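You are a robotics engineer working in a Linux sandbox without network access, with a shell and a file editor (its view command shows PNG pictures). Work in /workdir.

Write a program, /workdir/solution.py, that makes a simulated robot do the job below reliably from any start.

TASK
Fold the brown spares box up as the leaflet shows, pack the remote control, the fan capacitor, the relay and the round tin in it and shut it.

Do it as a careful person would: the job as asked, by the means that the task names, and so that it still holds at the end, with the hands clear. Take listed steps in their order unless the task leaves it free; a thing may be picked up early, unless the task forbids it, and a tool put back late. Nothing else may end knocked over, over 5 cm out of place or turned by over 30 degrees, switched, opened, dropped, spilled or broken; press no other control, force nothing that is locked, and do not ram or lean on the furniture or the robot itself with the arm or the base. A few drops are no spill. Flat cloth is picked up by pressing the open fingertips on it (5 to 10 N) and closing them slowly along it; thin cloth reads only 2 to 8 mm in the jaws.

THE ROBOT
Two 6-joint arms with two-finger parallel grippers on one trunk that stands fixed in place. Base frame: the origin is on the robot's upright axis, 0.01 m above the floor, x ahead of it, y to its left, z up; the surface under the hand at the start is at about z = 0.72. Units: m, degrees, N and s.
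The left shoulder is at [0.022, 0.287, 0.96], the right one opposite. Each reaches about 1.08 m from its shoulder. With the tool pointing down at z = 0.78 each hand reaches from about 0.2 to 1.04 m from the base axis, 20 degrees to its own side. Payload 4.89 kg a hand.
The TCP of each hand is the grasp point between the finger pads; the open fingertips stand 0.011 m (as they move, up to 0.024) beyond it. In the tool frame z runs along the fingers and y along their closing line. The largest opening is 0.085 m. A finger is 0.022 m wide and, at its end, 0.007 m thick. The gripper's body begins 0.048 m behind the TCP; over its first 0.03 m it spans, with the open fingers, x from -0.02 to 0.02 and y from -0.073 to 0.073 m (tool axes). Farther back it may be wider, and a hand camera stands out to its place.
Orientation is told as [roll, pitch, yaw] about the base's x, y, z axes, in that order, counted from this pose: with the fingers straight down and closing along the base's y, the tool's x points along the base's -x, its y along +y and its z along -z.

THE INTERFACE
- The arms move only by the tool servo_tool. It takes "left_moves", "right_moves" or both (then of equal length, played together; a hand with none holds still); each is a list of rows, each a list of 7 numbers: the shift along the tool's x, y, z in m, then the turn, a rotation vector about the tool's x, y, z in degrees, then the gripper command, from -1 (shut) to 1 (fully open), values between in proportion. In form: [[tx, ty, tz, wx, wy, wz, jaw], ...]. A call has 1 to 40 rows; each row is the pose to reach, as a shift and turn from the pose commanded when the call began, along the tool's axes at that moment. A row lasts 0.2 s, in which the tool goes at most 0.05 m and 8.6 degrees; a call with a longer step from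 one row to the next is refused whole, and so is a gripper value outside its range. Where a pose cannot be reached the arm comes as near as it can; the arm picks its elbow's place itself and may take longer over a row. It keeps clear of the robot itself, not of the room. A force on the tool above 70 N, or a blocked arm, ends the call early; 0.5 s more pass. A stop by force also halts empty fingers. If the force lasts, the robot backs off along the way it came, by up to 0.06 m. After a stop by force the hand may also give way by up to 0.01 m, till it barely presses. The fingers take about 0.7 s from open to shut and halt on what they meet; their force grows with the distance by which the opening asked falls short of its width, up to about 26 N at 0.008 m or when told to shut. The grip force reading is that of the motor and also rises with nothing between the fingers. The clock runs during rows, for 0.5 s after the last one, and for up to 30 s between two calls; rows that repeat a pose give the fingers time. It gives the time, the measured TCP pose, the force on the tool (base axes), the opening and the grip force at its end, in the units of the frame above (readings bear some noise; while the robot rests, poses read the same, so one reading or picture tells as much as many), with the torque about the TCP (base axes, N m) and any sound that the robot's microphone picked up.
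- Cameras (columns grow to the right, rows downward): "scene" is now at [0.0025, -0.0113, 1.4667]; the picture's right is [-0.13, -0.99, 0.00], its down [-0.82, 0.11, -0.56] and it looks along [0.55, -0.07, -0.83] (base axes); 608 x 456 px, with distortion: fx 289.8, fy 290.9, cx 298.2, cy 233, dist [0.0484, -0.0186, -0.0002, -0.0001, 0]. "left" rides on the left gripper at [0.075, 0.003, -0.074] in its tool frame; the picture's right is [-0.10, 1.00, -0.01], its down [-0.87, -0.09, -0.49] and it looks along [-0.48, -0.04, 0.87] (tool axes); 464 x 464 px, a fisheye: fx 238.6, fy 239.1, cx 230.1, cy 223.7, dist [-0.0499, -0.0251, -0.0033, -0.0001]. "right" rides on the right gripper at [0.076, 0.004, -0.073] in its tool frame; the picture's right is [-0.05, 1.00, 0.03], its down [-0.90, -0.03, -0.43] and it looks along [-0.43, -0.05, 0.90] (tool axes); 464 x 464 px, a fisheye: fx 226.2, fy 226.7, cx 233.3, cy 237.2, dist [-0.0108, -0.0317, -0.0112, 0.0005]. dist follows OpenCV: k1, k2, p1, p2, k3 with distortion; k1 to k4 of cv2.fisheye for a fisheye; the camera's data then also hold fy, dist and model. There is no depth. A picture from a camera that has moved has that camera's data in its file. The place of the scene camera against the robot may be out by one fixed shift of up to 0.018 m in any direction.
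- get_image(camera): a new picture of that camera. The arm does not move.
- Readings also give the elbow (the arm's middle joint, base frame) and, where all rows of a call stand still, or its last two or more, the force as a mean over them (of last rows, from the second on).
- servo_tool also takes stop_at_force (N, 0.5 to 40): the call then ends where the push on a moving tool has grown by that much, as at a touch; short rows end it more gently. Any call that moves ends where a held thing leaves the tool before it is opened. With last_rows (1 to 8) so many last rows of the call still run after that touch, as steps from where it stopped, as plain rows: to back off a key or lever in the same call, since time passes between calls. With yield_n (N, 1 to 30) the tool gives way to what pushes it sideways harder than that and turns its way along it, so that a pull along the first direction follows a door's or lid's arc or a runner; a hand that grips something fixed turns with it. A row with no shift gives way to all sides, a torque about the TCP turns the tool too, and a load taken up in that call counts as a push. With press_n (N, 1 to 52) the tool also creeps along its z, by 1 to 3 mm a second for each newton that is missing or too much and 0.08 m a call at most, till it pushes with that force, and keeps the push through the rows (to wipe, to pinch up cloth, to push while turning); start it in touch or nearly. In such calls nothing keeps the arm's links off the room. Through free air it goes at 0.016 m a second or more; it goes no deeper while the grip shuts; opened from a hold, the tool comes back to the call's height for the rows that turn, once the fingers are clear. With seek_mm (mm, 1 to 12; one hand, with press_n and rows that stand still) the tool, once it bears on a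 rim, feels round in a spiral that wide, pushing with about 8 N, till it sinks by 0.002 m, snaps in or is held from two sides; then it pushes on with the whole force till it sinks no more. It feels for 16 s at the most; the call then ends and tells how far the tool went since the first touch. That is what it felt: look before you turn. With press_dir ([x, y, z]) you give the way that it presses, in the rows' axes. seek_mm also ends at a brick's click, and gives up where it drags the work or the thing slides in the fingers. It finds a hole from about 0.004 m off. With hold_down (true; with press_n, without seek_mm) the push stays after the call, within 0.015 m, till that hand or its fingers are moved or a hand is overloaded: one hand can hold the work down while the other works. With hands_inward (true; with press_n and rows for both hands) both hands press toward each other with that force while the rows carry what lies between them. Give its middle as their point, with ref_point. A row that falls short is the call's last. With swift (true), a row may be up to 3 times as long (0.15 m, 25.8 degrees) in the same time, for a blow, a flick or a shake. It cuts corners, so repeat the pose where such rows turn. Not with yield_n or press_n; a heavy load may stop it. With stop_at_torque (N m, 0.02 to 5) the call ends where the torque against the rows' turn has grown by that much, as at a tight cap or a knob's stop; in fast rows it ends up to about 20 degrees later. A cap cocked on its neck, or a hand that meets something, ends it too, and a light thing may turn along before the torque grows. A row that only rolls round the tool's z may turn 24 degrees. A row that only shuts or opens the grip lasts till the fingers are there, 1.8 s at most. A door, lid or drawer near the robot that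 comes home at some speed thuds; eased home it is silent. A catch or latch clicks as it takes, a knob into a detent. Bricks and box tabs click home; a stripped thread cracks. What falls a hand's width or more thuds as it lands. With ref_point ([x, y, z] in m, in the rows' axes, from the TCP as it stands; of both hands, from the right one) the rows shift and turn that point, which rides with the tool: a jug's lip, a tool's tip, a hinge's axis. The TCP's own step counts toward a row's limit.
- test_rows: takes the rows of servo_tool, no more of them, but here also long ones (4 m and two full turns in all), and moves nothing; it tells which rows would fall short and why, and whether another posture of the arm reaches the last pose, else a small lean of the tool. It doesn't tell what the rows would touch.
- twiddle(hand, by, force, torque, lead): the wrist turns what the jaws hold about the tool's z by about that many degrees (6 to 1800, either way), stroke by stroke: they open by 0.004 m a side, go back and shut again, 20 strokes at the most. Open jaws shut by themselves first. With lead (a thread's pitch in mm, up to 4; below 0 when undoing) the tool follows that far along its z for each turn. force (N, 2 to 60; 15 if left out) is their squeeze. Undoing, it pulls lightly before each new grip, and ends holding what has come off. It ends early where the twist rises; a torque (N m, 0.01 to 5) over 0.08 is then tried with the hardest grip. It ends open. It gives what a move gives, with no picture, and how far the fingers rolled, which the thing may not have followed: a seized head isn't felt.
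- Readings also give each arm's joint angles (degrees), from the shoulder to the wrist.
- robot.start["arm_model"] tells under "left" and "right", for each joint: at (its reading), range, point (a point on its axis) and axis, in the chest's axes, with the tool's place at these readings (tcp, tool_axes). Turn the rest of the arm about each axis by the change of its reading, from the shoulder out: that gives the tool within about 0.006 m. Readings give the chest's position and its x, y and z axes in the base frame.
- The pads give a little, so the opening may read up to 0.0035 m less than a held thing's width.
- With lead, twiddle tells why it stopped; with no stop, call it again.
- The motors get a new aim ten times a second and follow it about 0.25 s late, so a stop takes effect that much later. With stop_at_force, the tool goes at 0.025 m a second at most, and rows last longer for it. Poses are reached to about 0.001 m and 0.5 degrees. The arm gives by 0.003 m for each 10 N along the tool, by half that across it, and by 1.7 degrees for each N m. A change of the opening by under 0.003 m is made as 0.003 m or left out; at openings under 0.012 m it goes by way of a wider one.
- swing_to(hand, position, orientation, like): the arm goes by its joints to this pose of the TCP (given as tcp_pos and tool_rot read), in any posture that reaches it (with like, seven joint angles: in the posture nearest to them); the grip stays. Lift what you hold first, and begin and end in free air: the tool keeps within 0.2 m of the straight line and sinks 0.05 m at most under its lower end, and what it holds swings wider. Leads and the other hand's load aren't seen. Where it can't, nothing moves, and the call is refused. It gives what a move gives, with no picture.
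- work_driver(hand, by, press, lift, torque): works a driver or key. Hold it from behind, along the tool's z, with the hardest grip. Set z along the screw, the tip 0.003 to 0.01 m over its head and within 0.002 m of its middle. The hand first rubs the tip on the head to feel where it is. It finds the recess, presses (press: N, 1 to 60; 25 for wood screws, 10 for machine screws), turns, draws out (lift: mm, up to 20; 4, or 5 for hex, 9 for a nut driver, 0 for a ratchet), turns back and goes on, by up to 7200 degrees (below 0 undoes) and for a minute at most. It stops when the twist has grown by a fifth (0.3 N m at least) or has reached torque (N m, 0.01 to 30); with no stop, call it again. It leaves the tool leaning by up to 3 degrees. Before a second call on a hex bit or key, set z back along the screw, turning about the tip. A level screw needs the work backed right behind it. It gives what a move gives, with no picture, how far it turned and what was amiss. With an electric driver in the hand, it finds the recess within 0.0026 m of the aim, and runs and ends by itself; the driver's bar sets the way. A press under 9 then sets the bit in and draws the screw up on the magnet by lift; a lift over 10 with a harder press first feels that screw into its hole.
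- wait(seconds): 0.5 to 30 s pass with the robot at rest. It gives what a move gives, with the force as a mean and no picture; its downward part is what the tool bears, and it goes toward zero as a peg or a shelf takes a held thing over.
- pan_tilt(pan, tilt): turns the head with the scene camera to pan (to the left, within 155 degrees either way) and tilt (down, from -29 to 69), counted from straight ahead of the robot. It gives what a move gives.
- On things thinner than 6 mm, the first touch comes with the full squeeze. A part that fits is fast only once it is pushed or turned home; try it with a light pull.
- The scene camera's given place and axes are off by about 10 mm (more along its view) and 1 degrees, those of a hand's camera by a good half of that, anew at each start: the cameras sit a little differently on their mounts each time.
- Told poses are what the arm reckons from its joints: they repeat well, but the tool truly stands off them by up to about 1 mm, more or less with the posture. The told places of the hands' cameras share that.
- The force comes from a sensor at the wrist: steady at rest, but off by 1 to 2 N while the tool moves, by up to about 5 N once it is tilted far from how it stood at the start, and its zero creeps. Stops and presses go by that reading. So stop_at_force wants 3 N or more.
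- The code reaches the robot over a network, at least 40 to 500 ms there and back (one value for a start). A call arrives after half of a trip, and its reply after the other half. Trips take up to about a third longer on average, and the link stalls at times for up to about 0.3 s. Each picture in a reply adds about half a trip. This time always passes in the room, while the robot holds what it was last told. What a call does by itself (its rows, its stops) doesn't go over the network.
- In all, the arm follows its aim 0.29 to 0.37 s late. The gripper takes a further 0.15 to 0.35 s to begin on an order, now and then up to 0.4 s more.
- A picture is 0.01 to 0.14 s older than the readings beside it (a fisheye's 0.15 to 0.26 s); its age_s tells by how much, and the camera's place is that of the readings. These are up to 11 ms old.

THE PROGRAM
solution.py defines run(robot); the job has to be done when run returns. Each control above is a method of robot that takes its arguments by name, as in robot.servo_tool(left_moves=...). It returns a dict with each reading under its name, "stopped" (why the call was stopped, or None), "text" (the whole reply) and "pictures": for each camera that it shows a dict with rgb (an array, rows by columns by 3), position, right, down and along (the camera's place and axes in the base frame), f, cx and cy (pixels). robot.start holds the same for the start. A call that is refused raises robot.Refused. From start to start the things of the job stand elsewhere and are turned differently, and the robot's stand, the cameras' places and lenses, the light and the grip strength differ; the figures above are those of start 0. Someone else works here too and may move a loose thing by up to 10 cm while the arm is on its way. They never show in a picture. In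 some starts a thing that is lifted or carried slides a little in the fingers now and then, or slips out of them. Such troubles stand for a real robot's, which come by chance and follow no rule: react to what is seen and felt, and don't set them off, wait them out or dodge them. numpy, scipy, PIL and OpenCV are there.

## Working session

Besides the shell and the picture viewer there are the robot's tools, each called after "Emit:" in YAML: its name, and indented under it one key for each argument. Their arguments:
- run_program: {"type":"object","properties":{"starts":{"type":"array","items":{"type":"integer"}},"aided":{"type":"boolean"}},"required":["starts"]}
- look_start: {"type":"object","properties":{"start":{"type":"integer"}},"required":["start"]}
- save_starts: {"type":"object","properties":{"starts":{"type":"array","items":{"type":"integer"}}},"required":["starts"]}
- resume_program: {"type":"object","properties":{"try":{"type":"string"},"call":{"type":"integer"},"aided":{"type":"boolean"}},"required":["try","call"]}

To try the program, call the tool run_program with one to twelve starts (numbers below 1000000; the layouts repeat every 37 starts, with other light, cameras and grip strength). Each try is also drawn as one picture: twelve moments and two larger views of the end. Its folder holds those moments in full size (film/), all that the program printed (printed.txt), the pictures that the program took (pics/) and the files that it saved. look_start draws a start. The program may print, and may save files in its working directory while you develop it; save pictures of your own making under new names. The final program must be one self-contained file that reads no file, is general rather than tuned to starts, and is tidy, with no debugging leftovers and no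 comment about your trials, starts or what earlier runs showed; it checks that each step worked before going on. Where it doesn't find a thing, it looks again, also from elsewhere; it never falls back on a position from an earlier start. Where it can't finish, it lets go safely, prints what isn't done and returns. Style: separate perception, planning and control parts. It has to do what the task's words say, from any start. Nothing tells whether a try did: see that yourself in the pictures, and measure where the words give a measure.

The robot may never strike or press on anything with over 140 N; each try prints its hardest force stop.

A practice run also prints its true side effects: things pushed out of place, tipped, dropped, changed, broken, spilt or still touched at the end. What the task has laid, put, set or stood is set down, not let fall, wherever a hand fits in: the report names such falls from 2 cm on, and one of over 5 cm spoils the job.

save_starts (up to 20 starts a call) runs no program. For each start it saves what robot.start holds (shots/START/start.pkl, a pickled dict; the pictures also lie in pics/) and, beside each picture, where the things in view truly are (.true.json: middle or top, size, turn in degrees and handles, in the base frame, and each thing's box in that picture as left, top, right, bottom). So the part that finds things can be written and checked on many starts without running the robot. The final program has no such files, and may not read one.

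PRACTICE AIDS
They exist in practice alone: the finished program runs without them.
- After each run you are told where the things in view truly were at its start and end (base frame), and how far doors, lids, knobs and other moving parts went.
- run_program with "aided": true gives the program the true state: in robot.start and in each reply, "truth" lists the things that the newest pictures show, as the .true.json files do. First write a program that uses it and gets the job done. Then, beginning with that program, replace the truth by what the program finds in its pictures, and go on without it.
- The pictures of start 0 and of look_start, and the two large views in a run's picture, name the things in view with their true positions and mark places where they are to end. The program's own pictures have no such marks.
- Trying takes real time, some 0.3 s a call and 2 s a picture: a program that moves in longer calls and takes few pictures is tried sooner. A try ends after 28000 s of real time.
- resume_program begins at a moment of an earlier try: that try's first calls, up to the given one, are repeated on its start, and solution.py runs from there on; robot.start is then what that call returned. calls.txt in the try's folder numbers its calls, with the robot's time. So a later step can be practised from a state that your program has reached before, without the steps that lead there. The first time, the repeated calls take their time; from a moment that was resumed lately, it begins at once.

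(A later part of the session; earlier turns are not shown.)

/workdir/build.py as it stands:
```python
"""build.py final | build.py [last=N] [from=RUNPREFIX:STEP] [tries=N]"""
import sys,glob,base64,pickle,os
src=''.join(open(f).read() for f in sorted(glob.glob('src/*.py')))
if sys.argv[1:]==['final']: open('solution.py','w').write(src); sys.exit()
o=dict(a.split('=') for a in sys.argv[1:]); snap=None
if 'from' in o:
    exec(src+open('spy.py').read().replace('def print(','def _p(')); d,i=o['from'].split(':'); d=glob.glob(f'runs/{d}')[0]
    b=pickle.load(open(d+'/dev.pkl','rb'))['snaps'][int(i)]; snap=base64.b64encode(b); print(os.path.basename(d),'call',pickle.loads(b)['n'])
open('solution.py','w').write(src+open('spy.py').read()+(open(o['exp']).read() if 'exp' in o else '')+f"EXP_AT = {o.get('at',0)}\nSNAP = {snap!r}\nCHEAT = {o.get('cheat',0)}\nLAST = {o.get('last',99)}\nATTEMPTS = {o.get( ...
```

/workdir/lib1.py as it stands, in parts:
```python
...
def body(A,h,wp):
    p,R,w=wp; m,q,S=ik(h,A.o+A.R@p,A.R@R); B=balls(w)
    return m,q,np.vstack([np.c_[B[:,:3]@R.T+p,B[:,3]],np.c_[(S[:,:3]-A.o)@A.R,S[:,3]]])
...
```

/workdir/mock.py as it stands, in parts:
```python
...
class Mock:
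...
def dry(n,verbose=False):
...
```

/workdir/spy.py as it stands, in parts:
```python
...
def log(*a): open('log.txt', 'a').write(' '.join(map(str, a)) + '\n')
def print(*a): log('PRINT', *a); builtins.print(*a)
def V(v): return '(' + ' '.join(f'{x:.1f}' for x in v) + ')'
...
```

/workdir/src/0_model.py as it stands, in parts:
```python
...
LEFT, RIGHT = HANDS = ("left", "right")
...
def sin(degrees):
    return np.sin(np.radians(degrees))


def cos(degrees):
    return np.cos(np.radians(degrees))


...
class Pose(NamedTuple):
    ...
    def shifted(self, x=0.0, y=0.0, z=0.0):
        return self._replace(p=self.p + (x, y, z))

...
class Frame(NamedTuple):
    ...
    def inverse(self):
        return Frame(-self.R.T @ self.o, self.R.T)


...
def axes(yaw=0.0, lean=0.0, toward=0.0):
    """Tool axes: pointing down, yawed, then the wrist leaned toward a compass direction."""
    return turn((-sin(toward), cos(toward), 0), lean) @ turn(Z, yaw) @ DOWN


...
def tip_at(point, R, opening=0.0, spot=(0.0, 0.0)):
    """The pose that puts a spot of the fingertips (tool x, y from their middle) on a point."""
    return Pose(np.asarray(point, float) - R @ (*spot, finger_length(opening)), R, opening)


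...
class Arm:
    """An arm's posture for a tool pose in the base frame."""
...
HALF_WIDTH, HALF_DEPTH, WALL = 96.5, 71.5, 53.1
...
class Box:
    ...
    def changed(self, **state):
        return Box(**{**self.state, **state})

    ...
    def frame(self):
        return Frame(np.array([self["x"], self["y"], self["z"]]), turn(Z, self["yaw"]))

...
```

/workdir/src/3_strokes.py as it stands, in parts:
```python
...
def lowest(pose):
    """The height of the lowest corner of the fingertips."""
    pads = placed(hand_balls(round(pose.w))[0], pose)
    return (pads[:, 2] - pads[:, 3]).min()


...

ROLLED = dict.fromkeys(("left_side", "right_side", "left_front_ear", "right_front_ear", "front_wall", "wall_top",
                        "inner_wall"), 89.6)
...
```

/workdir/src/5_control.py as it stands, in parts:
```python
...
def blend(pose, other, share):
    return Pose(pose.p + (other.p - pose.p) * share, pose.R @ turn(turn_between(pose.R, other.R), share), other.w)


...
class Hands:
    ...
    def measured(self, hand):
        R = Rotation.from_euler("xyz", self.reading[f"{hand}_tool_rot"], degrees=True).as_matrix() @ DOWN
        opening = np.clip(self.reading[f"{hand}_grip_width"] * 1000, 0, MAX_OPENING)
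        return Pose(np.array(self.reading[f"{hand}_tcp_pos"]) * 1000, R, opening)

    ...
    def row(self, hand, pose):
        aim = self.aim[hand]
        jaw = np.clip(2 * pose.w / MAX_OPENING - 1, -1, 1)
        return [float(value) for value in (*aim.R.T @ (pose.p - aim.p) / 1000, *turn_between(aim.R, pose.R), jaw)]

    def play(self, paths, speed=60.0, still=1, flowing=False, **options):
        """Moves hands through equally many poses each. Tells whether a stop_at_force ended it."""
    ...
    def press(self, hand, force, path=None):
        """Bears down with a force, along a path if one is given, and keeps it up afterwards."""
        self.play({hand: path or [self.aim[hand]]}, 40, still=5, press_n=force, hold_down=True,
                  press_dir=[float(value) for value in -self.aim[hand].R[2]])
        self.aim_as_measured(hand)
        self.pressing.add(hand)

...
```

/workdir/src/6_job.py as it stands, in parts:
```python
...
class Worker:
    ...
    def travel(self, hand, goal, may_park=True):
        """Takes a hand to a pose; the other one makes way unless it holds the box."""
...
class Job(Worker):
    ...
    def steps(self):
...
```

```bash
cd /workdir && ./S 054_start26 2 | grep -v 'w85.0F'; ./L 054_start26 5 | grep -v 'w85.0'; ./S 054_start4 17 | grep -v 'w85.0F'
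```

```text
STEP 2 fold up the left side call=63 t=113/151
  68 L(-127.2 11.6 3.2)F(-2.4 0.6 9.9) 
  72 L(-161.3 12.3 0.9)F(-13.5 2.5 3.4) 
  73 L(-153.2 10.6 20.8) moved(2.1 0.4 -0.1) 
  75 L(-161.4 10.3 1.5)F(-9.2 -0.1 2.1) Fr(2.4 -6.9 38.4) 
  76 L(-135.5 10.1 37.9) LS=3 
  78 seconds=10 
 LOOK11 err(-1.6 1.5 -0.3 -0.1) LS=1/3 LFE=-11/0 LBE=-11/0 LS:0.5
  CHEAT
 LOOK12 err(-1.3 1.9 -0.3 -0.1) LS=70/3 LS:70.2
  CHEAT
 LOOK13 err(-0.5 1.1 -0.3 0.1)  LS:1.0
PRINT fold up the left side: the fold isn't seen to have stayed
  94 R(-0.4 -44.8 11.2)F(3.2 -3.7 1.9) press_n=2 
  95 R(-1.7 -44.9 23.6)F(2.1 -3.7 -1.2) 
  96 R(-1.8 -44.8 23.5)w8.0F(2.0 -3.5 -0.9) 
  97 R(-1.2 -98.3 68.9)w8.0F(2.1 -3.5 -1.0) 
  98 R(-2.2 -98.7 77.0)w8.0F(2.2 -3.9 -1.3) 
  99 R(-0.5 -44.6 77.1)F(1.9 -4.2 -0.7) 
  100 R(0.8 -44.3 14.9)F(2.3 -3.1 -0.7) 
  101 R(0.8 -44.3 15.0)F(2.3 -3.3 -1.0) 
  102 R(1.0 -43.8 10.7)F(-2.8 -6.2 39.4) press_n=40 
 LOOK14 err(0.1 0.6 -0.3 0.1) 
  111 L(-125.2 10.1 3.0)F(-1.7 1.2 9.3) LS=-0 
  113 L(-125.7 10.9 9.5) LS=3 
  115 L(-161.5 10.0 0.6)F(-16.9 2.6 6.9) moved(1.7 0.6 -0.7) 
  116 L(-157.1 10.1 20.3)F(-15.9 4.6 2.9) LS=25 
  117 L(-169.1 9.1 3.8) LS=7 
  118 L(-161.3 8.8 0.5)F(-16.0 2.2 3.4) 
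  119 L(-135.3 9.1 38.0)F(-5.2 0.8 3.2) LS=62 
  120 L(-72.0 9.7 29.3)F(-13.0 0.0 7.2) Fr(2.4 -6.4 39.1) LS=145 LFE=-20 LBE=-20 
  121 seconds=10 LS=147 LFE=-28 LBE=-28 
  122 L(-131.4 8.2 33.1) LS=87 LFE=-13 LBE=-13 
 LOOK15 err(-0.4 0.9 -0.3 0.1)  LS:87.2
 END True err(-0.4 0.9 -0.3 0.1) 
STEP 5 fold up the front wall call=159 t=313/436
  160 R(54.9 -76.4 144.9)w85.3 
  161 R(1.1 -160.2 79.1) 
  162 R(-0.7 -159.9 10.2) 
  163 R(-0.7 -159.9 10.5) 
  164 R(-0.4 -159.9 2.6)F(-2.4 -2.7 7.1) 
  166 R(-0.6 -160.1 10.1) 
  167 R(-0.5 -199.3 4.1) 
  168 R(-1.1 -193.1 0.8)F(-0.8 -8.4 1.6) 
  169 R(-1.1 -174.2 55.5) 
  170 R(-0.6 -189.0 17.3) 
  171 R(-0.8 -200.3 3.8) 
  172 R(-0.2 -193.2 0.4)F(1.2 -7.5 1.1) 
  173 Fl(-1.9 4.2 29.2) R(-0.3 -185.3 16.6)F(3.4 -15.1 1.6) FW=2 WT=11 IW=10 moved(1.1 2.2 -0.5) 
  174 R(-0.4 -159.9 40.6)F(0.5 -13.6 11.4) FW=-0 WT=8 IW=57 
  175 R(-1.2 -117.7 69.2)F(2.3 -5.7 0.0) FW=10 WT=12 IW=77 
  176 R(-0.8 -80.9 32.7)F(2.4 -5.4 0.8) FW=1 WT=8 IW=145 
  177 seconds=4 
  178 R(-1.4 -183.3 32.0)F(1.9 -3.5 -0.9) WT=1 IW=84 
  179 R(-1.5 -184.0 79.8)F(2.4 -3.6 -1.3) 
  180 R(-2.5 -124.9 158.4)w85.3F(1.9 -2.9 -1.0) 
 LOOK19 err(-0.1 -0.3 -0.3 0.4) FW=-14/-0 IW=0/84 FW:-13.8
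  CHEAT
  183 R(-1.6 -125.1 157.4)w85.3F(1.6 -2.8 -0.8) 
  184 R(-45.9 -176.0 155.4)w85.3F(1.8 -4.0 -1.2) 
 LOOK20 err(0.8 -0.1 -0.3 0.8) FW=44/-0 IW=0/84 FW:44.2
  CHEAT
  187 R(-46.8 -175.0 155.5)w85.3F(1.9 -3.5 -0.9) 
  188 R(72.2 -181.3 160.6)w85.3F(2.6 -3.9 -0.8) 
 LOOK21 err(0.8 0.4 -0.3 0.5) FW=43/-0 IW=0/84 FW:43.3
  CHEAT
PRINT fold up the front wall: the fold isn't seen to have stayed
  191 R(72.0 -181.2 160.6)w85.3F(3.0 -3.9 -0.9) 
  192 R(95.0 -235.3 199.1)w85.3F(3.3 -3.5 -1.5) 
  193 L(-0.9 45.7 7.1) press_n=2 
  194 L(-0.6 45.8 22.2) 
  195 L(-0.5 45.8 21.9)w8.0 
  196 L(-26.0 60.3 85.9)w8.0 
  197 L(-25.9 60.3 85.8)w8.0 
  198 L(1.1 45.6 79.8) 
  199 L(0.5 46.0 11.3) 
  200 L(0.5 46.0 11.4) 
  201 L(0.2 46.1 6.7)F(-4.3 -2.2 30.2) press_n=30 
  202 R(95.6 -234.3 199.0)w85.3F(3.1 -3.9 -0.7) 
  203 R(48.0 -86.7 131.6)w85.3F(3.0 -3.7 -0.5) 
 LOOK22 err(-0.2 0.2 -0.3 0.3) IW=0/84
  206 R(48.0 -86.8 131.6)w85.3F(3.1 -3.6 -0.7) 
  207 R(1.3 -159.4 80.2) 
  208 R(0.8 -160.2 10.0) 
  209 R(0.8 -160.2 10.2) 
  210 R(1.2 -160.1 0.0) 
  212 R(0.0 -160.8 6.5) 
  213 R(0.5 -200.3 0.7) 
  214 R(1.6 -191.4 0.2)F(-0.9 -4.9 8.3) 
  215 R(0.5 -173.9 52.5) 
  216 R(1.0 -189.1 14.3) 
  217 R(1.0 -200.2 0.7) 
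  218 R(0.6 -191.7 0.1)F(-1.2 -4.3 7.8) 
  219 R(-0.2 -180.3 11.9)F(2.4 -3.4 -0.9) 
  220 R(0.0 -156.2 30.7)F(2.2 -3.8 -0.8) 
  221 R(-0.1 -116.6 64.8)F(2.5 -4.1 -0.7) 
  222 R(-0.4 -79.7 28.1)F(2.2 -3.9 -0.7) 
  223 seconds=4 
  224 R(0.5 -181.5 28.4)F(2.1 -3.8 -1.0) WT=-2 IW=51 
  225 R(0.7 -182.0 79.3)F(2.2 -3.7 -1.1) 
  226 R(-1.6 -123.2 157.2)w85.3F(2.0 -3.3 -0.6) 
 LOOK23 err(0.2 0.1 -0.3 0.4) FW=5/0 IW=0/51 FW:5.5
  CHEAT
  229 R(-1.6 -123.3 157.1)w85.3F(1.9 -3.2 -0.5) 
  230 R(-46.6 -173.9 155.6)w85.3F(1.8 -4.6 -1.1) 
 LOOK24 err(0.0 -0.2 -0.3 0.6) FW=30/0 IW=0/51 FW:30.2
  CHEAT
  233 R(-46.6 -173.9 155.6)w85.3F(2.0 -4.4 -1.1) 
  234 R(74.3 -181.1 160.3)w85.3F(3.1 -4.1 -0.3) 
 LOOK25 err(0.5 0.7 -0.3 0.4) FW=29/0 IW=0/51 FW:29.1
  CHEAT
PRINT fold up the front wall: the fold isn't seen to have stayed
  237 R(74.2 -181.0 160.3)w85.3F(2.8 -4.3 -0.4) 
  238 R(97.4 -234.7 198.8)w85.3F(3.1 -4.2 -0.8) 
  239 L(-1.0 45.7 7.1) press_n=2 
  240 L(-1.0 46.0 21.8) 
  241 L(-1.0 46.0 21.5)w8.0 
  242 L(-26.5 59.9 84.9)w8.0 
 END False err(0.4 0.1 -0.3 0.2) IW=0/51
STEP 17 shut the box call=447 t=994/1350
  453 R(2.5 -67.6 10.1)w30.0 relay(4.5 -20.5 13.8)-90/0 
  456 R(2.3 -68.6 9.6)w9.2 moved(-4.5 -15.4 0.1) control(1.2 39.2 11.8)-90/0 capacitor(-53.6 -21.6 12.8)90/0 relay(4.4 -20.2 13.8)-91/0 tin(58.5 -21.9 11.8)-45/0 
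  457 R(2.1 -68.6 10.1)w30.4 WT=86 
 LOOK40 err(0.1 -1.5 -0.2 0.2) WT=90/86 IW=90/93
  467 R(0.1 -106.5 80.0)w70.0F(0.4 -3.6 -0.7) 
  468 R(0.6 -107.8 37.0)w70.0F(0.6 -3.3 -0.4) 
  469 R(1.1 -82.8 37.3)w70.0F(0.8 -3.2 -0.8) 
  472 L(-1.1 261.3 75.7)w20.0F(-1.6 0.7 2.7) 
  474 L(0.3 68.0 90.2)w81.2F(-1.8 2.0 3.1) BW=90 LID=12 control(0.7 37.9 11.8)-89/0 relay(4.3 -21.4 13.8)-90/0 tin(58.2 -23.7 11.8)-44/0 
  475 L(0.4 39.1 64.9)w80.8 LID=64 capacitor(-53.6 -23.3 12.8)91/0 
  476 Fl(-0.3 3.7 8.2) R(1.2 -91.5 93.5)w70.0F(-0.4 -7.1 -2.9) LBE=90 RBE=89 BW=84 LID=67 FL=53 
  477 R(0.8 -65.0 69.4)w70.0F(-0.9 -6.1 -4.1) FL=100 
  478 L(0.6 37.0 66.7)w84.0F(-2.0 1.6 17.1) R(0.5 -70.6 61.4)w70.0F(2.6 -7.5 -6.1) LID=70 FL=96 
  479 Fl(-0.2 0.7 2.0) R(0.8 -104.9 57.9)w70.0F(1.1 -2.6 0.1) BW=90 LID=74 FL=51 !! stopped in row 5 (left hand): the held thing left the tool; the commanded pose is now 
  480 R(0.7 -107.0 36.8)w70.0F(0.5 -2.8 0.2) 
  481 L(0.2 36.5 44.7)w80.0F(-1.6 0.5 4.5) LID=83 
  482 L(-0.1 36.7 41.4)w80.8F(-3.6 1.6 10.1) LID=86 FL=36 
  484 L(-0.9 47.9 76.3)w79.2 BW=84 LID=65 FL=50 
  486 L(51.5 413.3 265.6) BW=50 moved(-0.4 -3.2 -0.1) 
  487 R(0.4 -104.8 79.7)w70.0F(0.7 -2.8 -0.3) 
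  488 R(-63.6 -22.2 168.1)w84.8 LID=50 
 LOOK41 None
  CHEAT
  492 R(-57.9 -116.3 146.0)w84.8F(0.9 -2.8 -0.3) 
 LOOK42 err(-0.4 0.2 -0.2 -0.0) WT=90/86 IW=90/93 LID:49.2
  495 R(-57.9 -115.9 146.1)w84.8F(0.6 -2.5 -0.3) 
  496 R(-118.2 100.4 183.6)w84.8F(1.3 2.0 2.6) 
 LOOK43 err(0.2 0.1 -0.2 0.1) WT=90/86 IW=90/93 LID:49.4
PRINT shut the box: the fold isn't seen to have stayed
 LOOK44 err(-0.9 -1.2 -0.2 0.0) WT=90/86 IW=90/93
  510 R(-1.8 -107.2 79.1)w70.4F(0.9 -3.0 -0.7) 
  511 R(-0.6 -107.3 37.4)w70.4F(0.6 -2.7 -0.2) 
  512 R(-0.3 -83.1 36.9)w70.4F(0.4 -3.1 -0.2) 
  516 L(-1.3 69.0 89.8)w81.6F(-0.7 1.5 3.8) BW=70 LID=54 control(0.6 38.5 11.8)-89/0 relay(4.8 -21.1 13.8)-90/0 
  517 L(-1.4 39.3 65.4)w82.4F(-1.5 1.1 4.6) BW=87 LID=70 
  518 Fl(-4.2 3.4 11.7) R(-0.5 -92.3 92.9)w70.4F(2.0 -8.6 -3.0) BW=84 LID=68 FL=44 
  519 R(-0.3 -65.5 68.6)w70.4F(0.5 -7.9 -5.1) FL=94 
  520 L(-1.1 38.3 68.5)w86.4F(-2.9 3.7 21.3) R(-0.2 -70.6 60.2)w70.4F(1.9 -8.5 -8.1) LID=70 LW=92 FL=89 
  521 Fl(-0.9 0.1 4.6) R(-0.3 -107.7 37.3)w70.4F(0.4 -3.1 0.0) BW=90 LID=74 FL=50 
  522 L(-0.7 38.3 48.5)w75.6F(-1.5 2.6 5.6) LID=84 FL=46 control(2.1 36.1 11.8)-89/0 capacitor(-52.4 -23.9 12.8)91/0 tin(59.4 -24.9 11.8)-44/0 !! stopped in row 8 (left h
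  523 L(-0.4 37.5 46.3)w80.0F(-6.6 5.6 23.0) LBE=91 FL=38 relay(5.3 -23.3 13.8)-90/0 
  525 L(-1.2 47.6 75.0)w80.0 LBE=90 BW=84 LID=66 FL=50 
  527 L(47.3 416.4 264.4) BW=50 LID=50 moved(0.7 -3.9 -0.4) 
  528 R(-0.3 -103.9 79.3)w70.4F(0.4 -2.7 -0.8) 
 LOOK45 None
  CHEAT
  533 R(-58.8 -115.6 146.7)w85.2F(0.8 -2.9 0.7) 
 LOOK46 err(0.1 0.2 -0.2 0.3) WT=90/86 IW=90/93 LID:49.3
  536 R(-58.9 -115.5 146.8)w85.2F(0.7 -2.9 0.7) 
  537 R(-120.9 100.9 185.0)w85.2F(0.6 1.9 2.6) 
 LOOK47 err(0.3 0.2 -0.2 0.2) WT=90/86 IW=90/93 LID:49.7
PRINT shut the box: the fold isn't seen to have stayed
  542 R(-120.9 100.9 184.9)w85.2F(0.8 2.0 2.7) 
 END False err(0.3 0.2 -0.2 0.2) WT=90/86 IW=90/93
```

```bash
cd /workdir; cut -c1-260 mock.out; cat x1.py; cat ed.py; sed -n 70,100p mock.py
```

```text
0: [10 slide(0,0,45)] [11 slide(0,0,30)] [13 r:con:6] [14 r:cap:6] [15 r:rel:6] [16 r:tin:6] T=804 calls=350 cpu=20
1: [5 slide(0,20,-15)] [6 slide(0,20,0) gap-4] [10 slide(0,0,0)] [13 l:con:6] [14 l:cap:6] [15 l:rel:6] [16 l:tin:6] [17 slide(0,0,15)] T=934 calls=412 cpu=21
2: [10 slide(0,0,45)] [13 r:con:6] [14 r:cap:6] [15 r:rel:6] [16 l:tin:6] T=792 calls=343 cpu=24
3: [10 slide(0,0,60)] [13 r:con:6] [14 r:cap:6] [15 r:rel:5] [16 r:tin:6] T=785 calls=338 cpu=25
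5: [10 slide(0,0,60)] [13 r:con:6] [14 r:cap:6] [15 r:rel:4] [16 l:tin:6] T=778 calls=337 cpu=20
4: [1 slide(-20,0,0)] [3 slide(-20,0,-15)] [10 slide(-20,-20,30)] [12 slide(-20,-20,15)] [13 l:con:6] [14 l:cap:6] [15 l:rel:6] [16 l:tin:6] [17 slide(-40,-20,15)] T=922 calls=393 cpu=23
6: [10 slide(0,0,45)] [13 r:con:6] [14 r:cap:6] [15 r:rel:6] [16 r:tin:6] T=778 calls=337 cpu=31
7: [3 slide(0,0,-15)] [4 slide(0,0,0)] [5 slide(-0,-20,0)] [6 slide(-0,-60,15) 10s] [8 slide(20,-60,15)] [13 l:con:6] [14 l:cap:5] [15 l:rel:6] [16 l:tin:6] T=968 calls=420 cpu=41
8: [7 slide(0,0,15)] [10 slide(0,0,60)] [13 r:con:6] [14 r:cap:6] [15 r:rel:6] [16 r:tin:6] T=769 calls=335 cpu=23
9: [10 slide(0,0,60)] [11 slide(0,0,45)] [13 l:con:6] [14 r:cap:6] [15 l:rel:6] [16 l:tin:6] T=836 calls=365 cpu=22
11: [2 slide(0,0,-30)] [4 slide(0,0,-15) FAIL the right hand has no free way] T=241 calls=100 cpu=8
10: [10 slide(0,0,45)] [13 r:con:6] [14 r:cap:6] [15 r:rel:6] [16 r:tin:6] T=780 calls=336 cpu=20
12: [1 slide(-20,0,0)] [10 slide(-20,-20,30)] [13 r:con:6] [14 r:cap:6] [15 r:rel:6] [16 r:tin:6] [17 slide(-20,-20,15)] T=820 calls=363 cpu=22
13: [10 slide(0,0,60)] [13 l:con:6] [14 r:cap:6] [15 l:rel:6] [16 l:tin:6] T=825 calls=356 cpu=22
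14: [7 slide(0,0,15)] [10 slide(0,0,60)] [13 l:con:6] [14 r:cap:6] [15 l:rel:6] [16 l:tin:6] T=818 calls=355 cpu=23
15: [10 slide(0,0,60)] [13 l:con:6] [14 r:rel:6 r:cap:6] [16 l:tin:6] [17 slide(0,0,30)] T=829 calls=356 cpu=25
16: [7 slide(0,0,15)] [10 slide(0,0,75)] [13 r:con:6] [14 r:cap:6] [15 r:rel:6] [16 r:tin:6] T=786 calls=340 cpu=23
17: [10 slide(0,0,45)] [13 r:con:6] [14 r:cap:6] [15 r:rel:6] [16 r:tin:6] T=783 calls=336 cpu=23
18: [0 gap-1] [2 slide(-0,20,-30) 9s] [3 gap-2] [4 slide(-0,20,15) gap-2] [6 FAIL the left hand has no free way gap-12] T=386 calls=163 cpu=17
19: [11 slide(0,0,-15)] [13 r:con:6] [14 r:cap:6] [15 r:rel:6] [16 r:tin:6] [17 slide(0,0,15)] T=776 calls=342 cpu=20
20: [13 l:con:6] [14 l:cap:6] [15 l:rel:3] [16 l:tin:6] [17 slide(0,0,15)] T=833 calls=352 cpu=21
21: [5 slide(0,0,-30)] [9 slide(0,0,-15)] [10 slide(0,0,45)] [13 l:con:6] [14 r:cap:6] [15 FAIL no hand reaches both the item and the box] T=769 calls=340 cpu=24
22: [4 slide(0,0,15)] [6 gap-4] [7 gap-4] [8 slide(0,0,30) gap-4] [10 slide(0,0,45)] [13 l:con:6] [14 l:cap:6] [15 l:rel:6] [16 l:tin:6] T=904 calls=401 cpu=22
23: [10 slide(0,0,45)] [13 r:con:6] [14 r:cap:6] [15 r:rel:6] [16 r:tin:6] T=783 calls=338 cpu=21
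24: [10 slide(0,0,60)] [13 l:con:6] [14 r:cap:6] [15 l:rel:6] [16 l:tin:6] [17 slide(0,0,45)] T=839 calls=359 cpu=22
25: [5 slide(0,20,0) gap-5] [10 slide(0,20,45)] [13 r:con:6] [14 r:cap:6] [15 r:rel:6] [16 r:tin:6] T=832 calls=366 cpu=21
26: [13 r:con:6] [14 r:cap:6] [15 r:rel:6] [16 r:tin:6] [17 slide(0,0,15)] T=773 calls=331 cpu=20
27: [10 slide(0,-20,15)] [13 r:con:6] [14 r:cap:6] [15 r:rel:6] [16 l:tin:6] T=782 calls=339 cpu=21
28: [10 slide(0,0,60)] [13 l:con:6] [14 r:cap:6] [15 l:rel:6] [16 l:tin:6] [17 slide(0,0,45)] T=839 calls=360 cpu=22
29: [5 slide(-20,20,0) gap-5] [7 slide(-20,20,15)] [10 slide(-20,20,60)] [13 r:con:6] [14 r:cap:6] [15 r:rel:6] [16 r:tin:6] T=828 calls=364 cpu=25
30: [10 slide(0,0,60)] [11 slide(0,0,45)] [13 l:con:6] [14 r:cap:6] [15 l:rel:5] [16 l:tin:6] T=833 calls=360 cpu=23
31: [10 slide(0,0,45)] [13 r:con:3] [14 r:rel:6 r:cap:6] [16 r:tin:6] T=774 calls=335 cpu=25
32: [10 slide(0,-20,15)] [13 r:con:6] [14 r:cap:6] [15 r:rel:6] [16 r:tin:6] T=773 calls=337 cpu=21
33: [5 slide(0,20,0)] [10 slide(0,0,0)] [13 l:con:6] [14 l:cap:6] [15 l:rel:6] [16 l:tin:6] [17 slide(0,0,15)] T=907 calls=398 cpu=22
34: [10 slide(0,0,45)] [13 r:con:6] [14 l:cap:6] [15 l:rel:6] [16 l:tin:6] [17 slide(0,0,30)] T=836 calls=356 cpu=21
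35: [10 slide(0,0,45)] [11 slide(0,0,30)] [13 r:con:6] [14 r:rel:6 r:cap:6] [16 r:tin:6] T=814 calls=354 cpu=20
36: [10 slide(0,0,45)] [11 slide(0,0,30)] [13 l:con:6] [14 r:cap:6] [15 l:rel:6] [16 l:tin:6] T=850 calls=375 cpu=20
def experiment(job,spy):
    H=job.hands; B=job.box.frame
    def go(P,v=60,**k):
        try: H.play({LEFT:P},v,**k)
        except Failed: log('F'); H.press(RIGHT,40)
    for lean in (0,-5,-10,5):
        R=axes(0,lean,180)
        at=lambda r,z:B(tip_at((-(HALF_WIDTH+r),10,z+max(0,22*sin(lean))),R,spot=(-11,0)))
        job.travel(LEFT,at(25,10)) if lean==0 else go([at(25,10)])
        go([at(25,-0.5)],25,still=2); dz=H.arm(LEFT).pads[:,2].min()-.5-job.box['z']-3; log('lean',lean,'dz',round(dz,2))
        go([at(25,8),at(59,8)])
        for z,pre in ((0.8,6.5),(1.6,6.5),(0.8,9))if lean<1 else ((.5,6.5),):
            go([at(58,4+dz),at(57,z+dz),at(53-pre,z+dz)],12)
            go([at((53-pre)*cos(a),z+dz+46*sin(a)) for a in (3,6,9)]); go([at(60,7)])
    go([at(60,90)]); 
    job.make_way(LEFT)
    H.press(RIGHT,14)
    for d in ((0,40,0),(40,0,0),(-40,-40,0)):
        try: H.press(RIGHT,14,[H.aim[RIGHT].shifted(*B.R@d)])
        except Failed: log('F')
import glob
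def sub(f,a,b,n=1):
    f=glob.glob(f'src/{f}*')[0] if len(f)==1 else f; s=open(f).read(); assert s.count(a)==n or (n==0 and a in s),(f,s.count(a),a); open(f,'w').write(s.replace(a,b))
def between(f,a,b,new):
    f=glob.glob(f'src/{f}*')[0] if len(f)==1 else f; s=open(f).read(); assert s.count(a)==1,(s.count(a),a); i=s.index(a); j=s.index(b,i+len(a)) if b else len(s); open(f,'w').write(s[:i]+new+s[j:])
    job.slide=slide; job.view_from=view_from; out=f'{n}:'; t0=time.time()
    if 'mock_items' in globals(): mock_items(n,job,m)
    for i,(label,step) in enumerate(job.steps()):
        m.worst={}; ev.clear(); fail=False; t=time.time()
        try: step()
        except Failed as e: ev.append('FAIL '+str(e)); fail=True
        ev+=[f'{k}{v:.0f}' for k,v in m.worst.items() if v<-1]
        if time.time()-t>8: ev.append(f'{time.time()-t:.0f}s')
        if ev: out+=f" [{i} {' '.join(ev)}]"
        if fail: break
    print(out,f'T={m.t:.0f} calls={m.calls} cpu={time.time()-t0:.0f}',flush=True); return job
if __name__=='__main__':
    from multiprocessing import Pool
    L=list(map(int,sys.argv[1:])) or list(range(37))
    def f(n): dry(n)
    with Pool(2) as p: p.map(f,L,1)
```

```bash
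cd /workdir && cat > x1.py <<'E'
def experiment(job,spy):
    H=job.hands; B=job.box.frame
    def go(P,v=60,**k):
        try: H.play({LEFT:P},v,**k)
        except Failed: log('F'); H.press(RIGHT,40)
    F=lambda:(B.R.T@H.reading['left_ft_force'])
    for lean in (0,-4,-8):
        R=axes(0,lean,180)
        def at(r,z):
            p=tip_at((-(HALF_WIDTH+r),10,0),R,spot=(-11,0)); return spy.box.changed(z=job.box['z']).frame(p.shifted(z=z-lowest(p)))
        job.travel(LEFT,at(25,10)) if lean==0 else go([at(60,12),at(25,10)])
        go([at(25,-0.5)],25,still=3); dz=lowest(H.measured(LEFT))-job.box['z']-3; log('# lean',lean,'dz',round(dz,2))
        go([at(25,9),at(59,9)])
        for z,pre,st in ((0.7,7,3.8),(0.7,4,3.8),(0.7,7,1),(0.2,7,3.8),(1.2,7,3.8),(1.2,4,3.8),(1.2,4,1),(1.7,4,3.8),(0.7,2,3.8)):
            go([at(58,4+dz),at(57,z+dz)],20,still=2); f0=F(); a0=spy.box['left_side']
            go([at(53-pre,z+dz)],10); f1=F()-f0; h=lowest(H.measured(LEFT))-job.box['z']-dz
            go([at((53-pre)*cos(a),z+dz+(53-pre)*sin(a)) for a in steps(0,7.6,st)]); f2=F()-f0
            log(f"# z={z} pre={pre} st={st} h={h:.1f} a0={a0:.1f} f1={V(f1)} f2={V(f2)} LS={spy.box['left_side']:.1f}")
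            go([at(60,7)])
    go([at(60,90)]); 
E
python3 build.py cheat=2 from=054_start26:2 exp=x1.py at=2
```

```text
054_start26 call 63
```

Emit:
resume_program:
  try: "054_start26"
  call: 63
  aided: true

```text
start 26: the program ran to its end; ended at 300 s after 120 calls; force stops 0; side effects: spares box is still touched; picture: runs/055_start26/film.png
truly, at the start (base frame, m): brown spares box middle [0.527, 0.258, 0.733], turned -8.0 degrees; remote control middle [0.662, -0.234, 0.745], turned 153.0 degrees; brown spares box inside top [0.527, 0.26, 0.735], turned -8.0 degrees; fan capacitor middle [0.614, -0.138, 0.745], turned -26.0 degrees; relay middle [0.597, -0.21, 0.747], turned 162.0 degrees; round tin middle [0.566, -0.252, 0.744], turned -146.0 degrees; brown spares box right front ear middle [0.636, 0.145, 0.733], turned to -0.0 degrees (shut 90.0, open 0.0); brown spares box front wall middle [0.514, 0.161, 0.733], turned to -0.0 degrees (shut 90.0, open 0.0); blue picking tray middle [0.621, -0.207, 0.737], turned -30.0 degrees; brown spares box wall top middle [0.51, 0.131, 0.733], turned to -0.0 degrees (shut 90.0, open 0.0); brown spares box right side middle [0.649, 0.242, 0.733], turned to 0.0 degrees (shut 90.0, open 0.0); brown spares box inner wall middle [0.506, 0.102, 0.733], turned to -0.0 degrees (shut 90.0, open 0.0); box leaflet middle [0.835, 0.298, 0.864], turned -88.0 degrees; brown spares box right back ear middle [0.662, 0.338, 0.733], turned to 0.0 degrees (shut 90.0, open 0.0); brown spares box back wall middle [0.54, 0.355, 0.733], turned to -0.0 degrees (shut 90.0, open 0.0); brown spares box left front ear middle [0.392, 0.178, 0.733], turned to -0.0 degrees (shut 90.0, open 0.0)
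truly, at the end (base frame, m): brown spares box middle [0.534, 0.257, 0.733], turned -10.0 degrees; brown spares box inside top [0.534, 0.259, 0.735], turned -10.0 degrees; fan capacitor middle [0.614, -0.138, 0.745], turned -26.0 degrees; relay middle [0.597, -0.21, 0.747], turned 162.0 degrees; brown spares box front wall middle [0.517, 0.16, 0.733], turned to 0.1 degrees (shut 90.0, open 0.0); brown spares box wall top middle [0.512, 0.131, 0.733], turned to -0.0 degrees (shut 90.0, open 0.0); brown spares box inner wall middle [0.507, 0.102, 0.733], turned to -0.0 degrees (shut 90.0, open 0.0); brown spares box right front ear middle [0.62, 0.143, 0.759], turned to -11.0 degrees (shut 90.0, open 0.0); brown spares box right side middle [0.631, 0.24, 0.76], turned to 85.9 degrees (shut 90.0, open 0.0); brown spares box left side middle [0.413, 0.278, 0.733], turned to 0.3 degrees (shut 90.0, open 0.0); brown spares box left front ear middle [0.396, 0.182, 0.733], turned to 0.0 degrees (shut 90.0, open 0.0); brown spares box left back ear middle [0.43, 0.375, 0.733], turned to 0.0 degrees (shut 90.0, open 0.0); brown spares box back wall middle [0.551, 0.354, 0.733], turned to 0.0 degrees (shut 90.0, open 0.0); brown spares box right back ear middle [0.653, 0.334, 0.759], turned to -11.0 degrees (shut 90.0, open 0.0); brown spares box left lid wing middle [0.458, 0.468, 0.733], turned to 0.0 degrees (shut 90.0, open 0.0); brown spares box lid middle [0.567, 0.445, 0.733], turned to -0.0 degrees (shut 90.0, open 0.0)
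truly, parts that move: brown spares box right front ear turns from 90 (shut) to 0 (open) degrees: -0 at the start, -24.9 to -0 on the way, -11 at the end; brown spares box front wall turns from 90 (shut) to 0 (open) degrees: -0 at the start, -0 to 0.1 on the way, 0.1 at the end; brown spares box wall top turns from 90 (shut) to 0 (open) degrees: -0 at the start, -0 to -0 on the way, -0 at the end; brown spares box right side turns from 90 (shut) to 0 (open) degrees: 0 at the start, 0 to 145.1 on the way, 85.9 at the end; brown spares box inner wall turns from 90 (shut) to 0 (open) degrees: -0 at the start, -0 to -0 on the way, -0 at the end; brown spares box right back ear turns from 90 (shut) to 0 (open) degrees: 0 at the start, -24.8 to 0 on the way, -11 at the end; brown spares box back wall turns from 90 (shut) to 0 (open) degrees: -0 at the start, -0 to -0 on the way, 0 at the end; brown spares box left front ear turns from 90 (shut) to 0 (open) degrees: -0 at the start, -0 to -0 on the way, 0 at the end
```

```bash
cd /workdir && grep -E '^#|CRASH|Error|^F' $(ls -d runs/* | tail -1)/log.txt
```

```text
# lean 0 dz -0.59
# z=0.7 pre=7 st=3.8 h=0.6 a0=0.0 f1=(-14.9 3.6 2.8) f2=(-18.2 5.5 0.0) LS=4.4
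# z=0.7 pre=4 st=3.8 h=0.6 a0=0.3 f1=(-12.4 2.0 2.7) f2=(-10.5 2.4 -0.3) LS=5.6
# z=0.7 pre=7 st=1 h=0.5 a0=0.4 f1=(-20.5 1.8 4.6) f2=(-18.2 5.1 -0.5) LS=4.4
# z=0.2 pre=7 st=3.8 h=0.5 a0=0.6 f1=(-20.9 1.2 7.0) f2=(-19.3 3.2 -2.0) LS=4.1
# z=1.2 pre=7 st=3.8 h=0.4 a0=1.0 f1=(-20.7 3.8 4.8) f2=(-19.7 4.0 -0.6) LS=4.3
# z=1.2 pre=4 st=3.8 h=0.5 a0=0.9 f1=(-12.2 3.3 2.6) f2=(-12.9 2.3 -0.6) LS=5.5
# z=1.2 pre=4 st=1 h=0.6 a0=0.4 f1=(-11.3 1.1 1.6) f2=(-10.9 1.6 -1.0) LS=5.5
# z=1.7 pre=4 st=3.8 h=1.2 a0=0.4 f1=(-11.6 -0.4 2.2) f2=(-13.3 1.7 -0.3) LS=5.9
# z=0.7 pre=2 st=3.8 h=0.4 a0=0.4 f1=(-6.7 -0.1 3.6) f2=(-7.7 2.9 -1.7) LS=5.7
# lean -4 dz -0.34
# z=0.7 pre=7 st=3.8 h=0.5 a0=-0.0 f1=(-19.3 0.9 4.5) f2=(-18.7 4.3 -0.5) LS=4.6
# z=0.7 pre=4 st=3.8 h=0.1 a0=0.8 f1=(-12.4 2.7 2.1) f2=(-12.4 1.6 -1.4) LS=5.6
# z=0.7 pre=7 st=1 h=0.2 a0=0.4 f1=(-21.1 4.6 4.4) f2=(-19.4 4.9 -0.5) LS=4.0
# z=0.2 pre=7 st=3.8 h=0.2 a0=0.3 f1=(-22.3 4.3 6.3) f2=(-21.0 3.9 -1.4) LS=3.9
# z=1.2 pre=7 st=3.8 h=0.7 a0=0.8 f1=(-20.8 3.7 4.8) f2=(-20.9 4.0 0.5) LS=5.0
# z=1.2 pre=4 st=3.8 h=0.9 a0=0.3 f1=(-15.0 1.4 3.3) f2=(-12.7 1.9 -1.2) LS=5.7
# z=1.2 pre=4 st=1 h=1.2 a0=0.3 f1=(-15.2 1.4 3.5) f2=(-13.4 1.9 -0.4) LS=5.0
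# z=1.7 pre=4 st=3.8 h=1.4 a0=0.4 f1=(-15.2 2.2 3.2) f2=(-13.6 2.1 -0.7) LS=5.4
# z=0.7 pre=2 st=3.8 h=0.8 a0=0.4 f1=(-9.3 1.7 1.6) f2=(-7.2 2.3 -1.8) LS=6.3
# lean -8 dz -0.5
# z=0.7 pre=7 st=3.8 h=0.5 a0=-0.0 f1=(-22.3 1.8 6.2) f2=(-22.7 3.8 1.4) LS=4.3
# z=0.7 pre=4 st=3.8 h=0.8 a0=0.3 f1=(-15.4 2.4 3.2) f2=(-15.1 2.3 -0.2) LS=5.5
# z=0.7 pre=7 st=1 h=0.9 a0=0.3 f1=(-23.3 4.8 6.4) f2=(-22.8 4.6 1.5) LS=4.4
# z=0.2 pre=7 st=3.8 h=0.5 a0=0.3 f1=(-23.7 4.3 6.2) f2=(-22.3 4.2 0.9) LS=4.4
# z=1.2 pre=7 st=3.8 h=1.3 a0=0.3 f1=(-20.7 4.3 4.6) f2=(-22.0 4.3 -0.1) LS=4.4
# z=1.2 pre=4 st=3.8 h=0.9 a0=0.4 f1=(-15.8 2.8 3.9) f2=(-14.6 2.5 -0.2) LS=5.7
# z=1.2 pre=4 st=1 h=1.1 a0=0.3 f1=(-14.3 -1.3 4.2) f2=(-15.0 2.7 -0.3) LS=5.6
# z=1.7 pre=4 st=3.8 h=1.9 a0=0.4 f1=(-14.2 1.6 3.6) f2=(-13.5 2.0 -0.4) LS=5.5
# z=0.7 pre=2 st=3.8 h=1.1 a0=0.5 f1=(-10.4 -1.2 4.1) f2=(-9.7 -0.7 -0.8) LS=6.4
```

```bash
cd /workdir && sed -n 4,44p runs/055_start26/log.txt | cut -c1-110; ./L 054_start26 1 | grep -v w85 | tail -18;  ./L 054_start0 1 2 | grep  'F(.*[SR]S=\|0\.[0-9])F'; ./L 054_start4 1 2 | grep  'F(.*[SR]S=\|0\.[0-9])F'
```

```text
  67 L(-132.0 10.1 2.1)F(-1.9 0.8 11.1) 
# lean 0 dz -0.59
  68 L(-166.1 9.6 8.6) 
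  69 L(-164.0 9.4 0.1) 
  70 L(-161.3 10.0 -0.1)F(-15.2 3.4 3.8) moved(2.1 -0.5 -0.5) 
  71 L(-161.1 8.8 3.9)F(-18.5 5.1 1.0) Fr(4.5 -6.9 37.9) LS=4 
# z=0.7 pre=7 st=3.8 h=0.6 a0=0.0 f1=(-14.9 3.6 2.8) f2=(-18.2 5.5 0.0) LS=4.4
  72 L(-167.3 9.3 6.4) LS=0 
  73 L(-164.1 9.4 0.1) 
  74 L(-161.3 9.7 -0.1)F(-12.7 2.1 3.9) 
  75 L(-161.3 10.0 5.0)F(-10.9 2.5 0.9) LS=6 moved(1.6 0.2 -0.5) 
# z=0.7 pre=4 st=3.8 h=0.6 a0=0.3 f1=(-12.4 2.0 2.7) f2=(-10.5 2.4 -0.3) LS=5.6
  76 L(-167.4 9.1 6.0) LS=0 
  77 L(-163.7 9.4 -0.1) 
  78 L(-161.0 9.9 -0.2)F(-20.4 1.5 5.6) 
  79 L(-161.2 10.1 3.7)F(-18.2 4.8 0.5) LS=4 
# z=0.7 pre=7 st=1 h=0.5 a0=0.4 f1=(-20.5 1.8 4.6) f2=(-18.2 5.1 -0.5) LS=4.4
  80 L(-167.4 9.5 6.4) LS=1 
  81 L(-164.2 9.6 -0.3) 
  82 L(-161.6 9.5 -0.2)F(-20.6 1.7 9.4) 
  83 L(-161.2 10.0 3.1)F(-19.0 3.8 0.4) LS=4 
# z=0.2 pre=7 st=3.8 h=0.5 a0=0.6 f1=(-20.9 1.2 7.0) f2=(-19.3 3.2 -2.0) LS=4.1
  84 L(-166.9 9.2 6.5) LS=1 
  85 L(-164.0 9.7 0.1) 
  86 L(-161.2 10.0 -0.3)F(-21.1 3.7 5.7) 
  87 L(-161.2 9.4 3.7)F(-20.1 3.9 0.3) LS=4 
# z=1.2 pre=7 st=3.8 h=0.4 a0=1.0 f1=(-20.7 3.8 4.8) f2=(-19.7 4.0 -0.6) LS=4.3
  88 L(-167.0 9.2 6.0) LS=1 
  89 L(-163.9 9.1 0.1) 
  90 L(-161.2 9.4 -0.3)F(-12.2 3.0 3.4) 
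  91 L(-161.0 9.3 4.9)F(-12.8 2.0 0.2) LS=6 
# z=1.2 pre=4 st=3.8 h=0.5 a0=0.9 f1=(-12.2 3.3 2.6) f2=(-12.9 2.3 -0.6) LS=5.5
  92 L(-167.4 8.9 6.4) LS=0 
  93 L(-164.1 9.7 -0.3) 
  94 L(-161.6 9.6 -0.2)F(-11.6 1.7 2.4) 
  95 L(-161.0 9.5 4.8)F(-11.2 2.1 -0.2) LS=6 
# z=1.2 pre=4 st=1 h=0.6 a0=0.4 f1=(-11.3 1.1 1.6) f2=(-10.9 1.6 -1.0) LS=5.5
  96 L(-167.7 9.8 6.7) LS=0 
  97 L(-163.7 10.0 0.9) 
  98 L(-161.2 9.3 0.4)F(-11.7 0.0 2.9) 
  99 L(-161.3 9.0 5.7)F(-13.5 2.1 0.4) LS=6 
 LOOK9 err(-0.5 0.6 -0.3 0.1) 
  45 L(123.9 9.9 79.5) 
  46 L(124.4 11.0 10.2) 
  47 L(124.4 11.0 10.3) 
  48 L(124.5 10.9 2.6)F(-1.4 0.9 7.4) 
  50 L(124.1 11.5 9.9) 
  51 L(166.2 10.6 3.6) 
  52 L(159.2 10.7 2.5)F(14.9 -0.9 0.6) RS=2 
  53 L(148.8 10.5 21.0) RS=5 
  54 L(166.1 10.1 4.2) 
  55 L(158.8 10.7 3.6)F(15.1 -0.1 1.9) RS=7 
  56 L(132.9 9.8 39.5)F(5.3 -0.6 2.6) RS=62 
  57 L(68.2 10.4 31.6)F(9.9 0.4 4.9) RS=143 RFE=-16 RBE=-16 
  58 seconds=10 RS=145 RFE=-25 RBE=-25 
  59 L(126.5 9.5 34.5) RS=86 RFE=-11 RBE=-11 
  60 L(126.2 9.3 80.0) 
 LOOK10 err(-1.8 1.3 -0.3 -0.2)  RS:85.5
 END True err(-1.8 1.3 -0.3 -0.2) 
  54 L(155.3 11.5 23.6)F(14.5 -0.1 2.0) RS=25 
  56 L(159.5 11.3 3.7)F(14.5 0.9 1.2) RS=10 
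  57 L(133.5 11.1 39.9)F(5.6 -0.3 2.2) RS=62 
  58 L(69.4 10.4 31.8)F(12.1 -0.7 4.7) RS=143 RFE=-17 RBE=-17 
  73 L(-160.2 12.0 0.9)F(-14.9 1.6 3.0) 
  74 L(-156.7 12.2 20.1)F(-15.8 3.5 0.9) LS=21 
  76 L(-160.3 10.8 0.3)F(-14.2 2.5 0.9) 
  78 L(-69.5 10.7 30.2)F(-12.6 -1.2 6.0) LS=144 LFE=-20 LBE=-20 
  37 R(-0.4 -44.2 80.0)F(1.4 -3.1 0.2) 
  40 R(-0.6 -45.2 10.6)F(-2.2 -5.4 14.8) press_n=14 
  41 R(-1.6 -45.4 10.7)F(6.4 -4.9 14.5) press_n=14 moved(-15.0 -1.3 -1.1) 
  42 R(-1.8 -45.5 10.5)F(0.3 -8.0 40.1) press_n=40 
  55 L(159.8 12.1 4.2)F(17.9 0.7 0.6) RS=3 
  56 L(154.6 12.1 24.8)F(14.5 1.3 2.7) RS=26 
  58 L(159.9 10.4 5.6)F(16.2 -0.5 2.2) RS=11 
  59 L(133.4 9.8 41.2)F(5.8 -0.2 3.6) RS=63 
  60 L(69.6 10.5 32.7)F(11.4 -0.3 5.3) RS=143 RFE=-16 RBE=-16 
  75 L(-160.6 9.5 -0.5)F(-16.2 0.7 4.8) 
  78 L(-160.8 9.6 -0.4)F(-13.9 0.7 4.2) 
```

```bash
cd /workdir && ls runs/054_start7 && sed -n 138,146p runs/054_start7/calls.txt | cut -c1-200; cat > t6.py <<'E'
from mock import *
import mock
old=Mock.servo_tool
def st(s,**k):
    r=old(s,**k); A={h:Arm(h,s.P[h]) for h in HANDS}
    D=cdist(A[LEFT].body[:,:3],A[RIGHT].body[:,:3])-A[LEFT].body[:,3:]-A[RIGHT].body[:,3]
    if D.min()<25 and 90<s.calls<130:
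        i,j=np.unravel_index(D.argmin(),D.shape); B=s.job.box.frame.inverse()
        print(s.calls,list(k)[0],round(D.min()),i,j,len(D),B(s.P[LEFT].tip),B(s.P[RIGHT].tip),B.R@s.P[LEFT].R[:,2],B.R@s.P[RIGHT].R[:,2],A[RIGHT].far_slack)
    return r
Mock.servo_tool=st
dry(7)
E
python3 t6.py
```

```text
calls.txt
dev.pkl
film
film.png
log.txt
pics
printed.txt
solution.py
138 336.1 s servo_tool
139 339.0 s servo_tool
140 341.0 s servo_tool
141 344.1 s servo_tool
142 346.5 s servo_tool
143 348.2 s servo_tool
144 350.1 s servo_tool
145 352.3 s servo_tool
146 353.7 s servo_tool
104 right_moves 12 85 59 87 [-0.  45.   7.5] [-136.2  -91.9   80. ] [ 0.4 -0.2 -0.9] [-0.   0.6 -0.8] 107.59124354497396
105 right_moves 13 86 59 87 [-0.  45.   7.5] [-136.2  -91.9   11.6] [ 0.4 -0.2 -0.9] [-0.   0.6 -0.8] 106.106878259008
106 right_moves 13 86 59 87 [-0.  45.   7.5] [-136.2  -91.9   11.6] [ 0.4 -0.2 -0.9] [-0.   0.6 -0.8] 106.106878259008
7: [3 slide(0,0,-15)] [4 slide(0,0,0)] [5 slide(-0,-20,0)] [6 slide(-0,-60,15)] [8 slide(20,-60,15)] [13 l:con:6] [14 l:cap:5] [15 l:rel:6] [16 l:tin:6] T=968 calls=420 cpu=24
```

```bash
cd /workdir && cat > x1.py <<'E'
def experiment(job,spy):
    H=job.hands; rng=np.random.default_rng(0); out=[]
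    B=job.box.frame
    for k in range(70):
        s=H.aim[RIGHT]
        g=B(tip_at((rng.uniform(-260,-150),rng.uniform(-200,-60),rng.uniform(10,150)),axes(-90+rng.uniform(-20,30),rng.uniform(0,50),-90+rng.uniform(-40,40))))
        P=[blend(s,g,f) for f in np.linspace(0,1,41)[1:]]
        r=spy.test_rows(right_moves=[H.row(RIGHT,p) for p in P])
        out.append((P,H.measured(LEFT),r['text']))
    pickle.dump(out,open('probe.pkl','wb')); log('#',out[0][2][:600])
E
python3 build.py cheat=2 from=054_start7:4 exp=x1.py at=4
```

```text
054_start7 call 116
```

Emit:
resume_program:
  try: "054_start7"
  call: 116
  aided: true

```text
start 7: the program ran to its end; ended at 312 s after 70 calls; force stops 0; side effects: spares box is still touched; picture: runs/056_start7/film.png
truly, at the start (base frame, m): brown spares box middle [0.446, 0.588, 0.736], turned -2.0 degrees; remote control middle [0.433, 0.22, 0.747], turned 50.0 degrees; brown spares box inside top [0.446, 0.589, 0.737], turned -2.0 degrees; fan capacitor middle [0.355, 0.193, 0.748], turned 171.0 degrees; relay middle [0.401, 0.156, 0.75], turned 140.0 degrees; round tin middle [0.464, 0.102, 0.748], turned -6.0 degrees; blue picking tray middle [0.427, 0.185, 0.74], turned 64.0 degrees; brown spares box left side middle [0.323, 0.591, 0.736], turned to 0.0 degrees (shut 90.0, open 0.0); brown spares box front wall middle [0.443, 0.489, 0.736], turned to -0.0 degrees (shut 90.0, open 0.0); brown spares box left front ear middle [0.32, 0.494, 0.736], turned to -0.0 degrees (shut 90.0, open 0.0); brown spares box wall top middle [0.442, 0.46, 0.736], turned to -0.0 degrees (shut 90.0, open 0.0); brown spares box inner wall middle [0.442, 0.43, 0.736], turned to -0.0 degrees (shut 90.0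, open 0.0); brown spares box back wall middle [0.449, 0.686, 0.736], turned to -0.0 degrees (shut 90.0, open 0.0); brown spares box left back ear middle [0.326, 0.689, 0.736], turned to 0.0 degrees (shut 90.0, open 0.0); brown spares box right side middle [0.569, 0.584, 0.736], turned to 0.0 degrees (shut 90.0, open 0.0); brown spares box right front ear middle [0.566, 0.487, 0.736], turned to -0.0 degrees (shut 90.0, open 0.0)
truly, at the end (base frame, m): brown spares box middle [0.446, 0.587, 0.736], turned -17.0 degrees; remote control middle [0.433, 0.22, 0.747], turned 50.0 degrees; brown spares box inside top [0.447, 0.589, 0.737], turned -17.0 degrees; fan capacitor middle [0.355, 0.193, 0.748], turned 171.0 degrees; relay middle [0.401, 0.156, 0.75], turned 140.0 degrees; round tin middle [0.464, 0.102, 0.748], turned -6.0 degrees; brown spares box back wall middle [0.474, 0.681, 0.736], turned to 0.0 degrees (shut 90.0, open 0.0); brown spares box left side middle [0.352, 0.615, 0.763], turned to 87.0 degrees (shut 90.0, open 0.0); brown spares box left back ear middle [0.374, 0.71, 0.762], turned to -13.1 degrees (shut 90.0, open 0.0); brown spares box right side middle [0.542, 0.558, 0.762], turned to 81.3 degrees (shut 90.0, open 0.0); brown spares box right back ear middle [0.576, 0.649, 0.761], turned to -12.4 degrees (shut 90.0, open 0.0); brown spares box wall top middle [0.409, 0.464, 0.736], turned to -0.0 degrees (shut 90.0, open 0.0); brown spares box right front ear middle [0.495, 0.499, 0.767], turned to 85.2 degrees (shut 90.0, open 0.0); brown spares box lid middle [0.501, 0.77, 0.736], turned to -0.0 degrees (shut 90.0, open 0.0); brown spares box front wall middle [0.418, 0.493, 0.736], turned to 0.0 degrees (shut 90.0, open 0.0); brown spares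 box inner wall middle [0.401, 0.436, 0.736], turned to -0.0 degrees (shut 90.0, open 0.0)
truly, parts that move: brown spares box left side turns from 90 (shut) to 0 (open) degrees: 0 at the start, 0 to 146.4 on the way, 87 at the end; brown spares box front wall turns from 90 (shut) to 0 (open) degrees: -0 at the start, -0 to 0.1 on the way, 0 at the end; brown spares box left front ear turns from 90 (shut) to 0 (open) degrees: -0 at the start, -27.9 to -0 on the way, -13.2 at the end; brown spares box wall top turns from 90 (shut) to 0 (open) degrees: -0 at the start, -0 to -0 on the way, -0 at the end; brown spares box inner wall turns from 90 (shut) to 0 (open) degrees: -0 at the start, -0 to -0 on the way, -0 at the end; brown spares box back wall turns from 90 (shut) to 0 (open) degrees: -0 at the start, -0 to -0 on the way, 0 at the end; brown spares box left back ear turns from 90 (shut) to 0 (open) degrees: 0 at the start, -27.9 to 0 on the way, -13.1 at the end; brown spares box right side turns from 90 (shut) to 0 (open) degrees: 0 at the start, 0 to 145.9 on the way, 81.3 at the end
```

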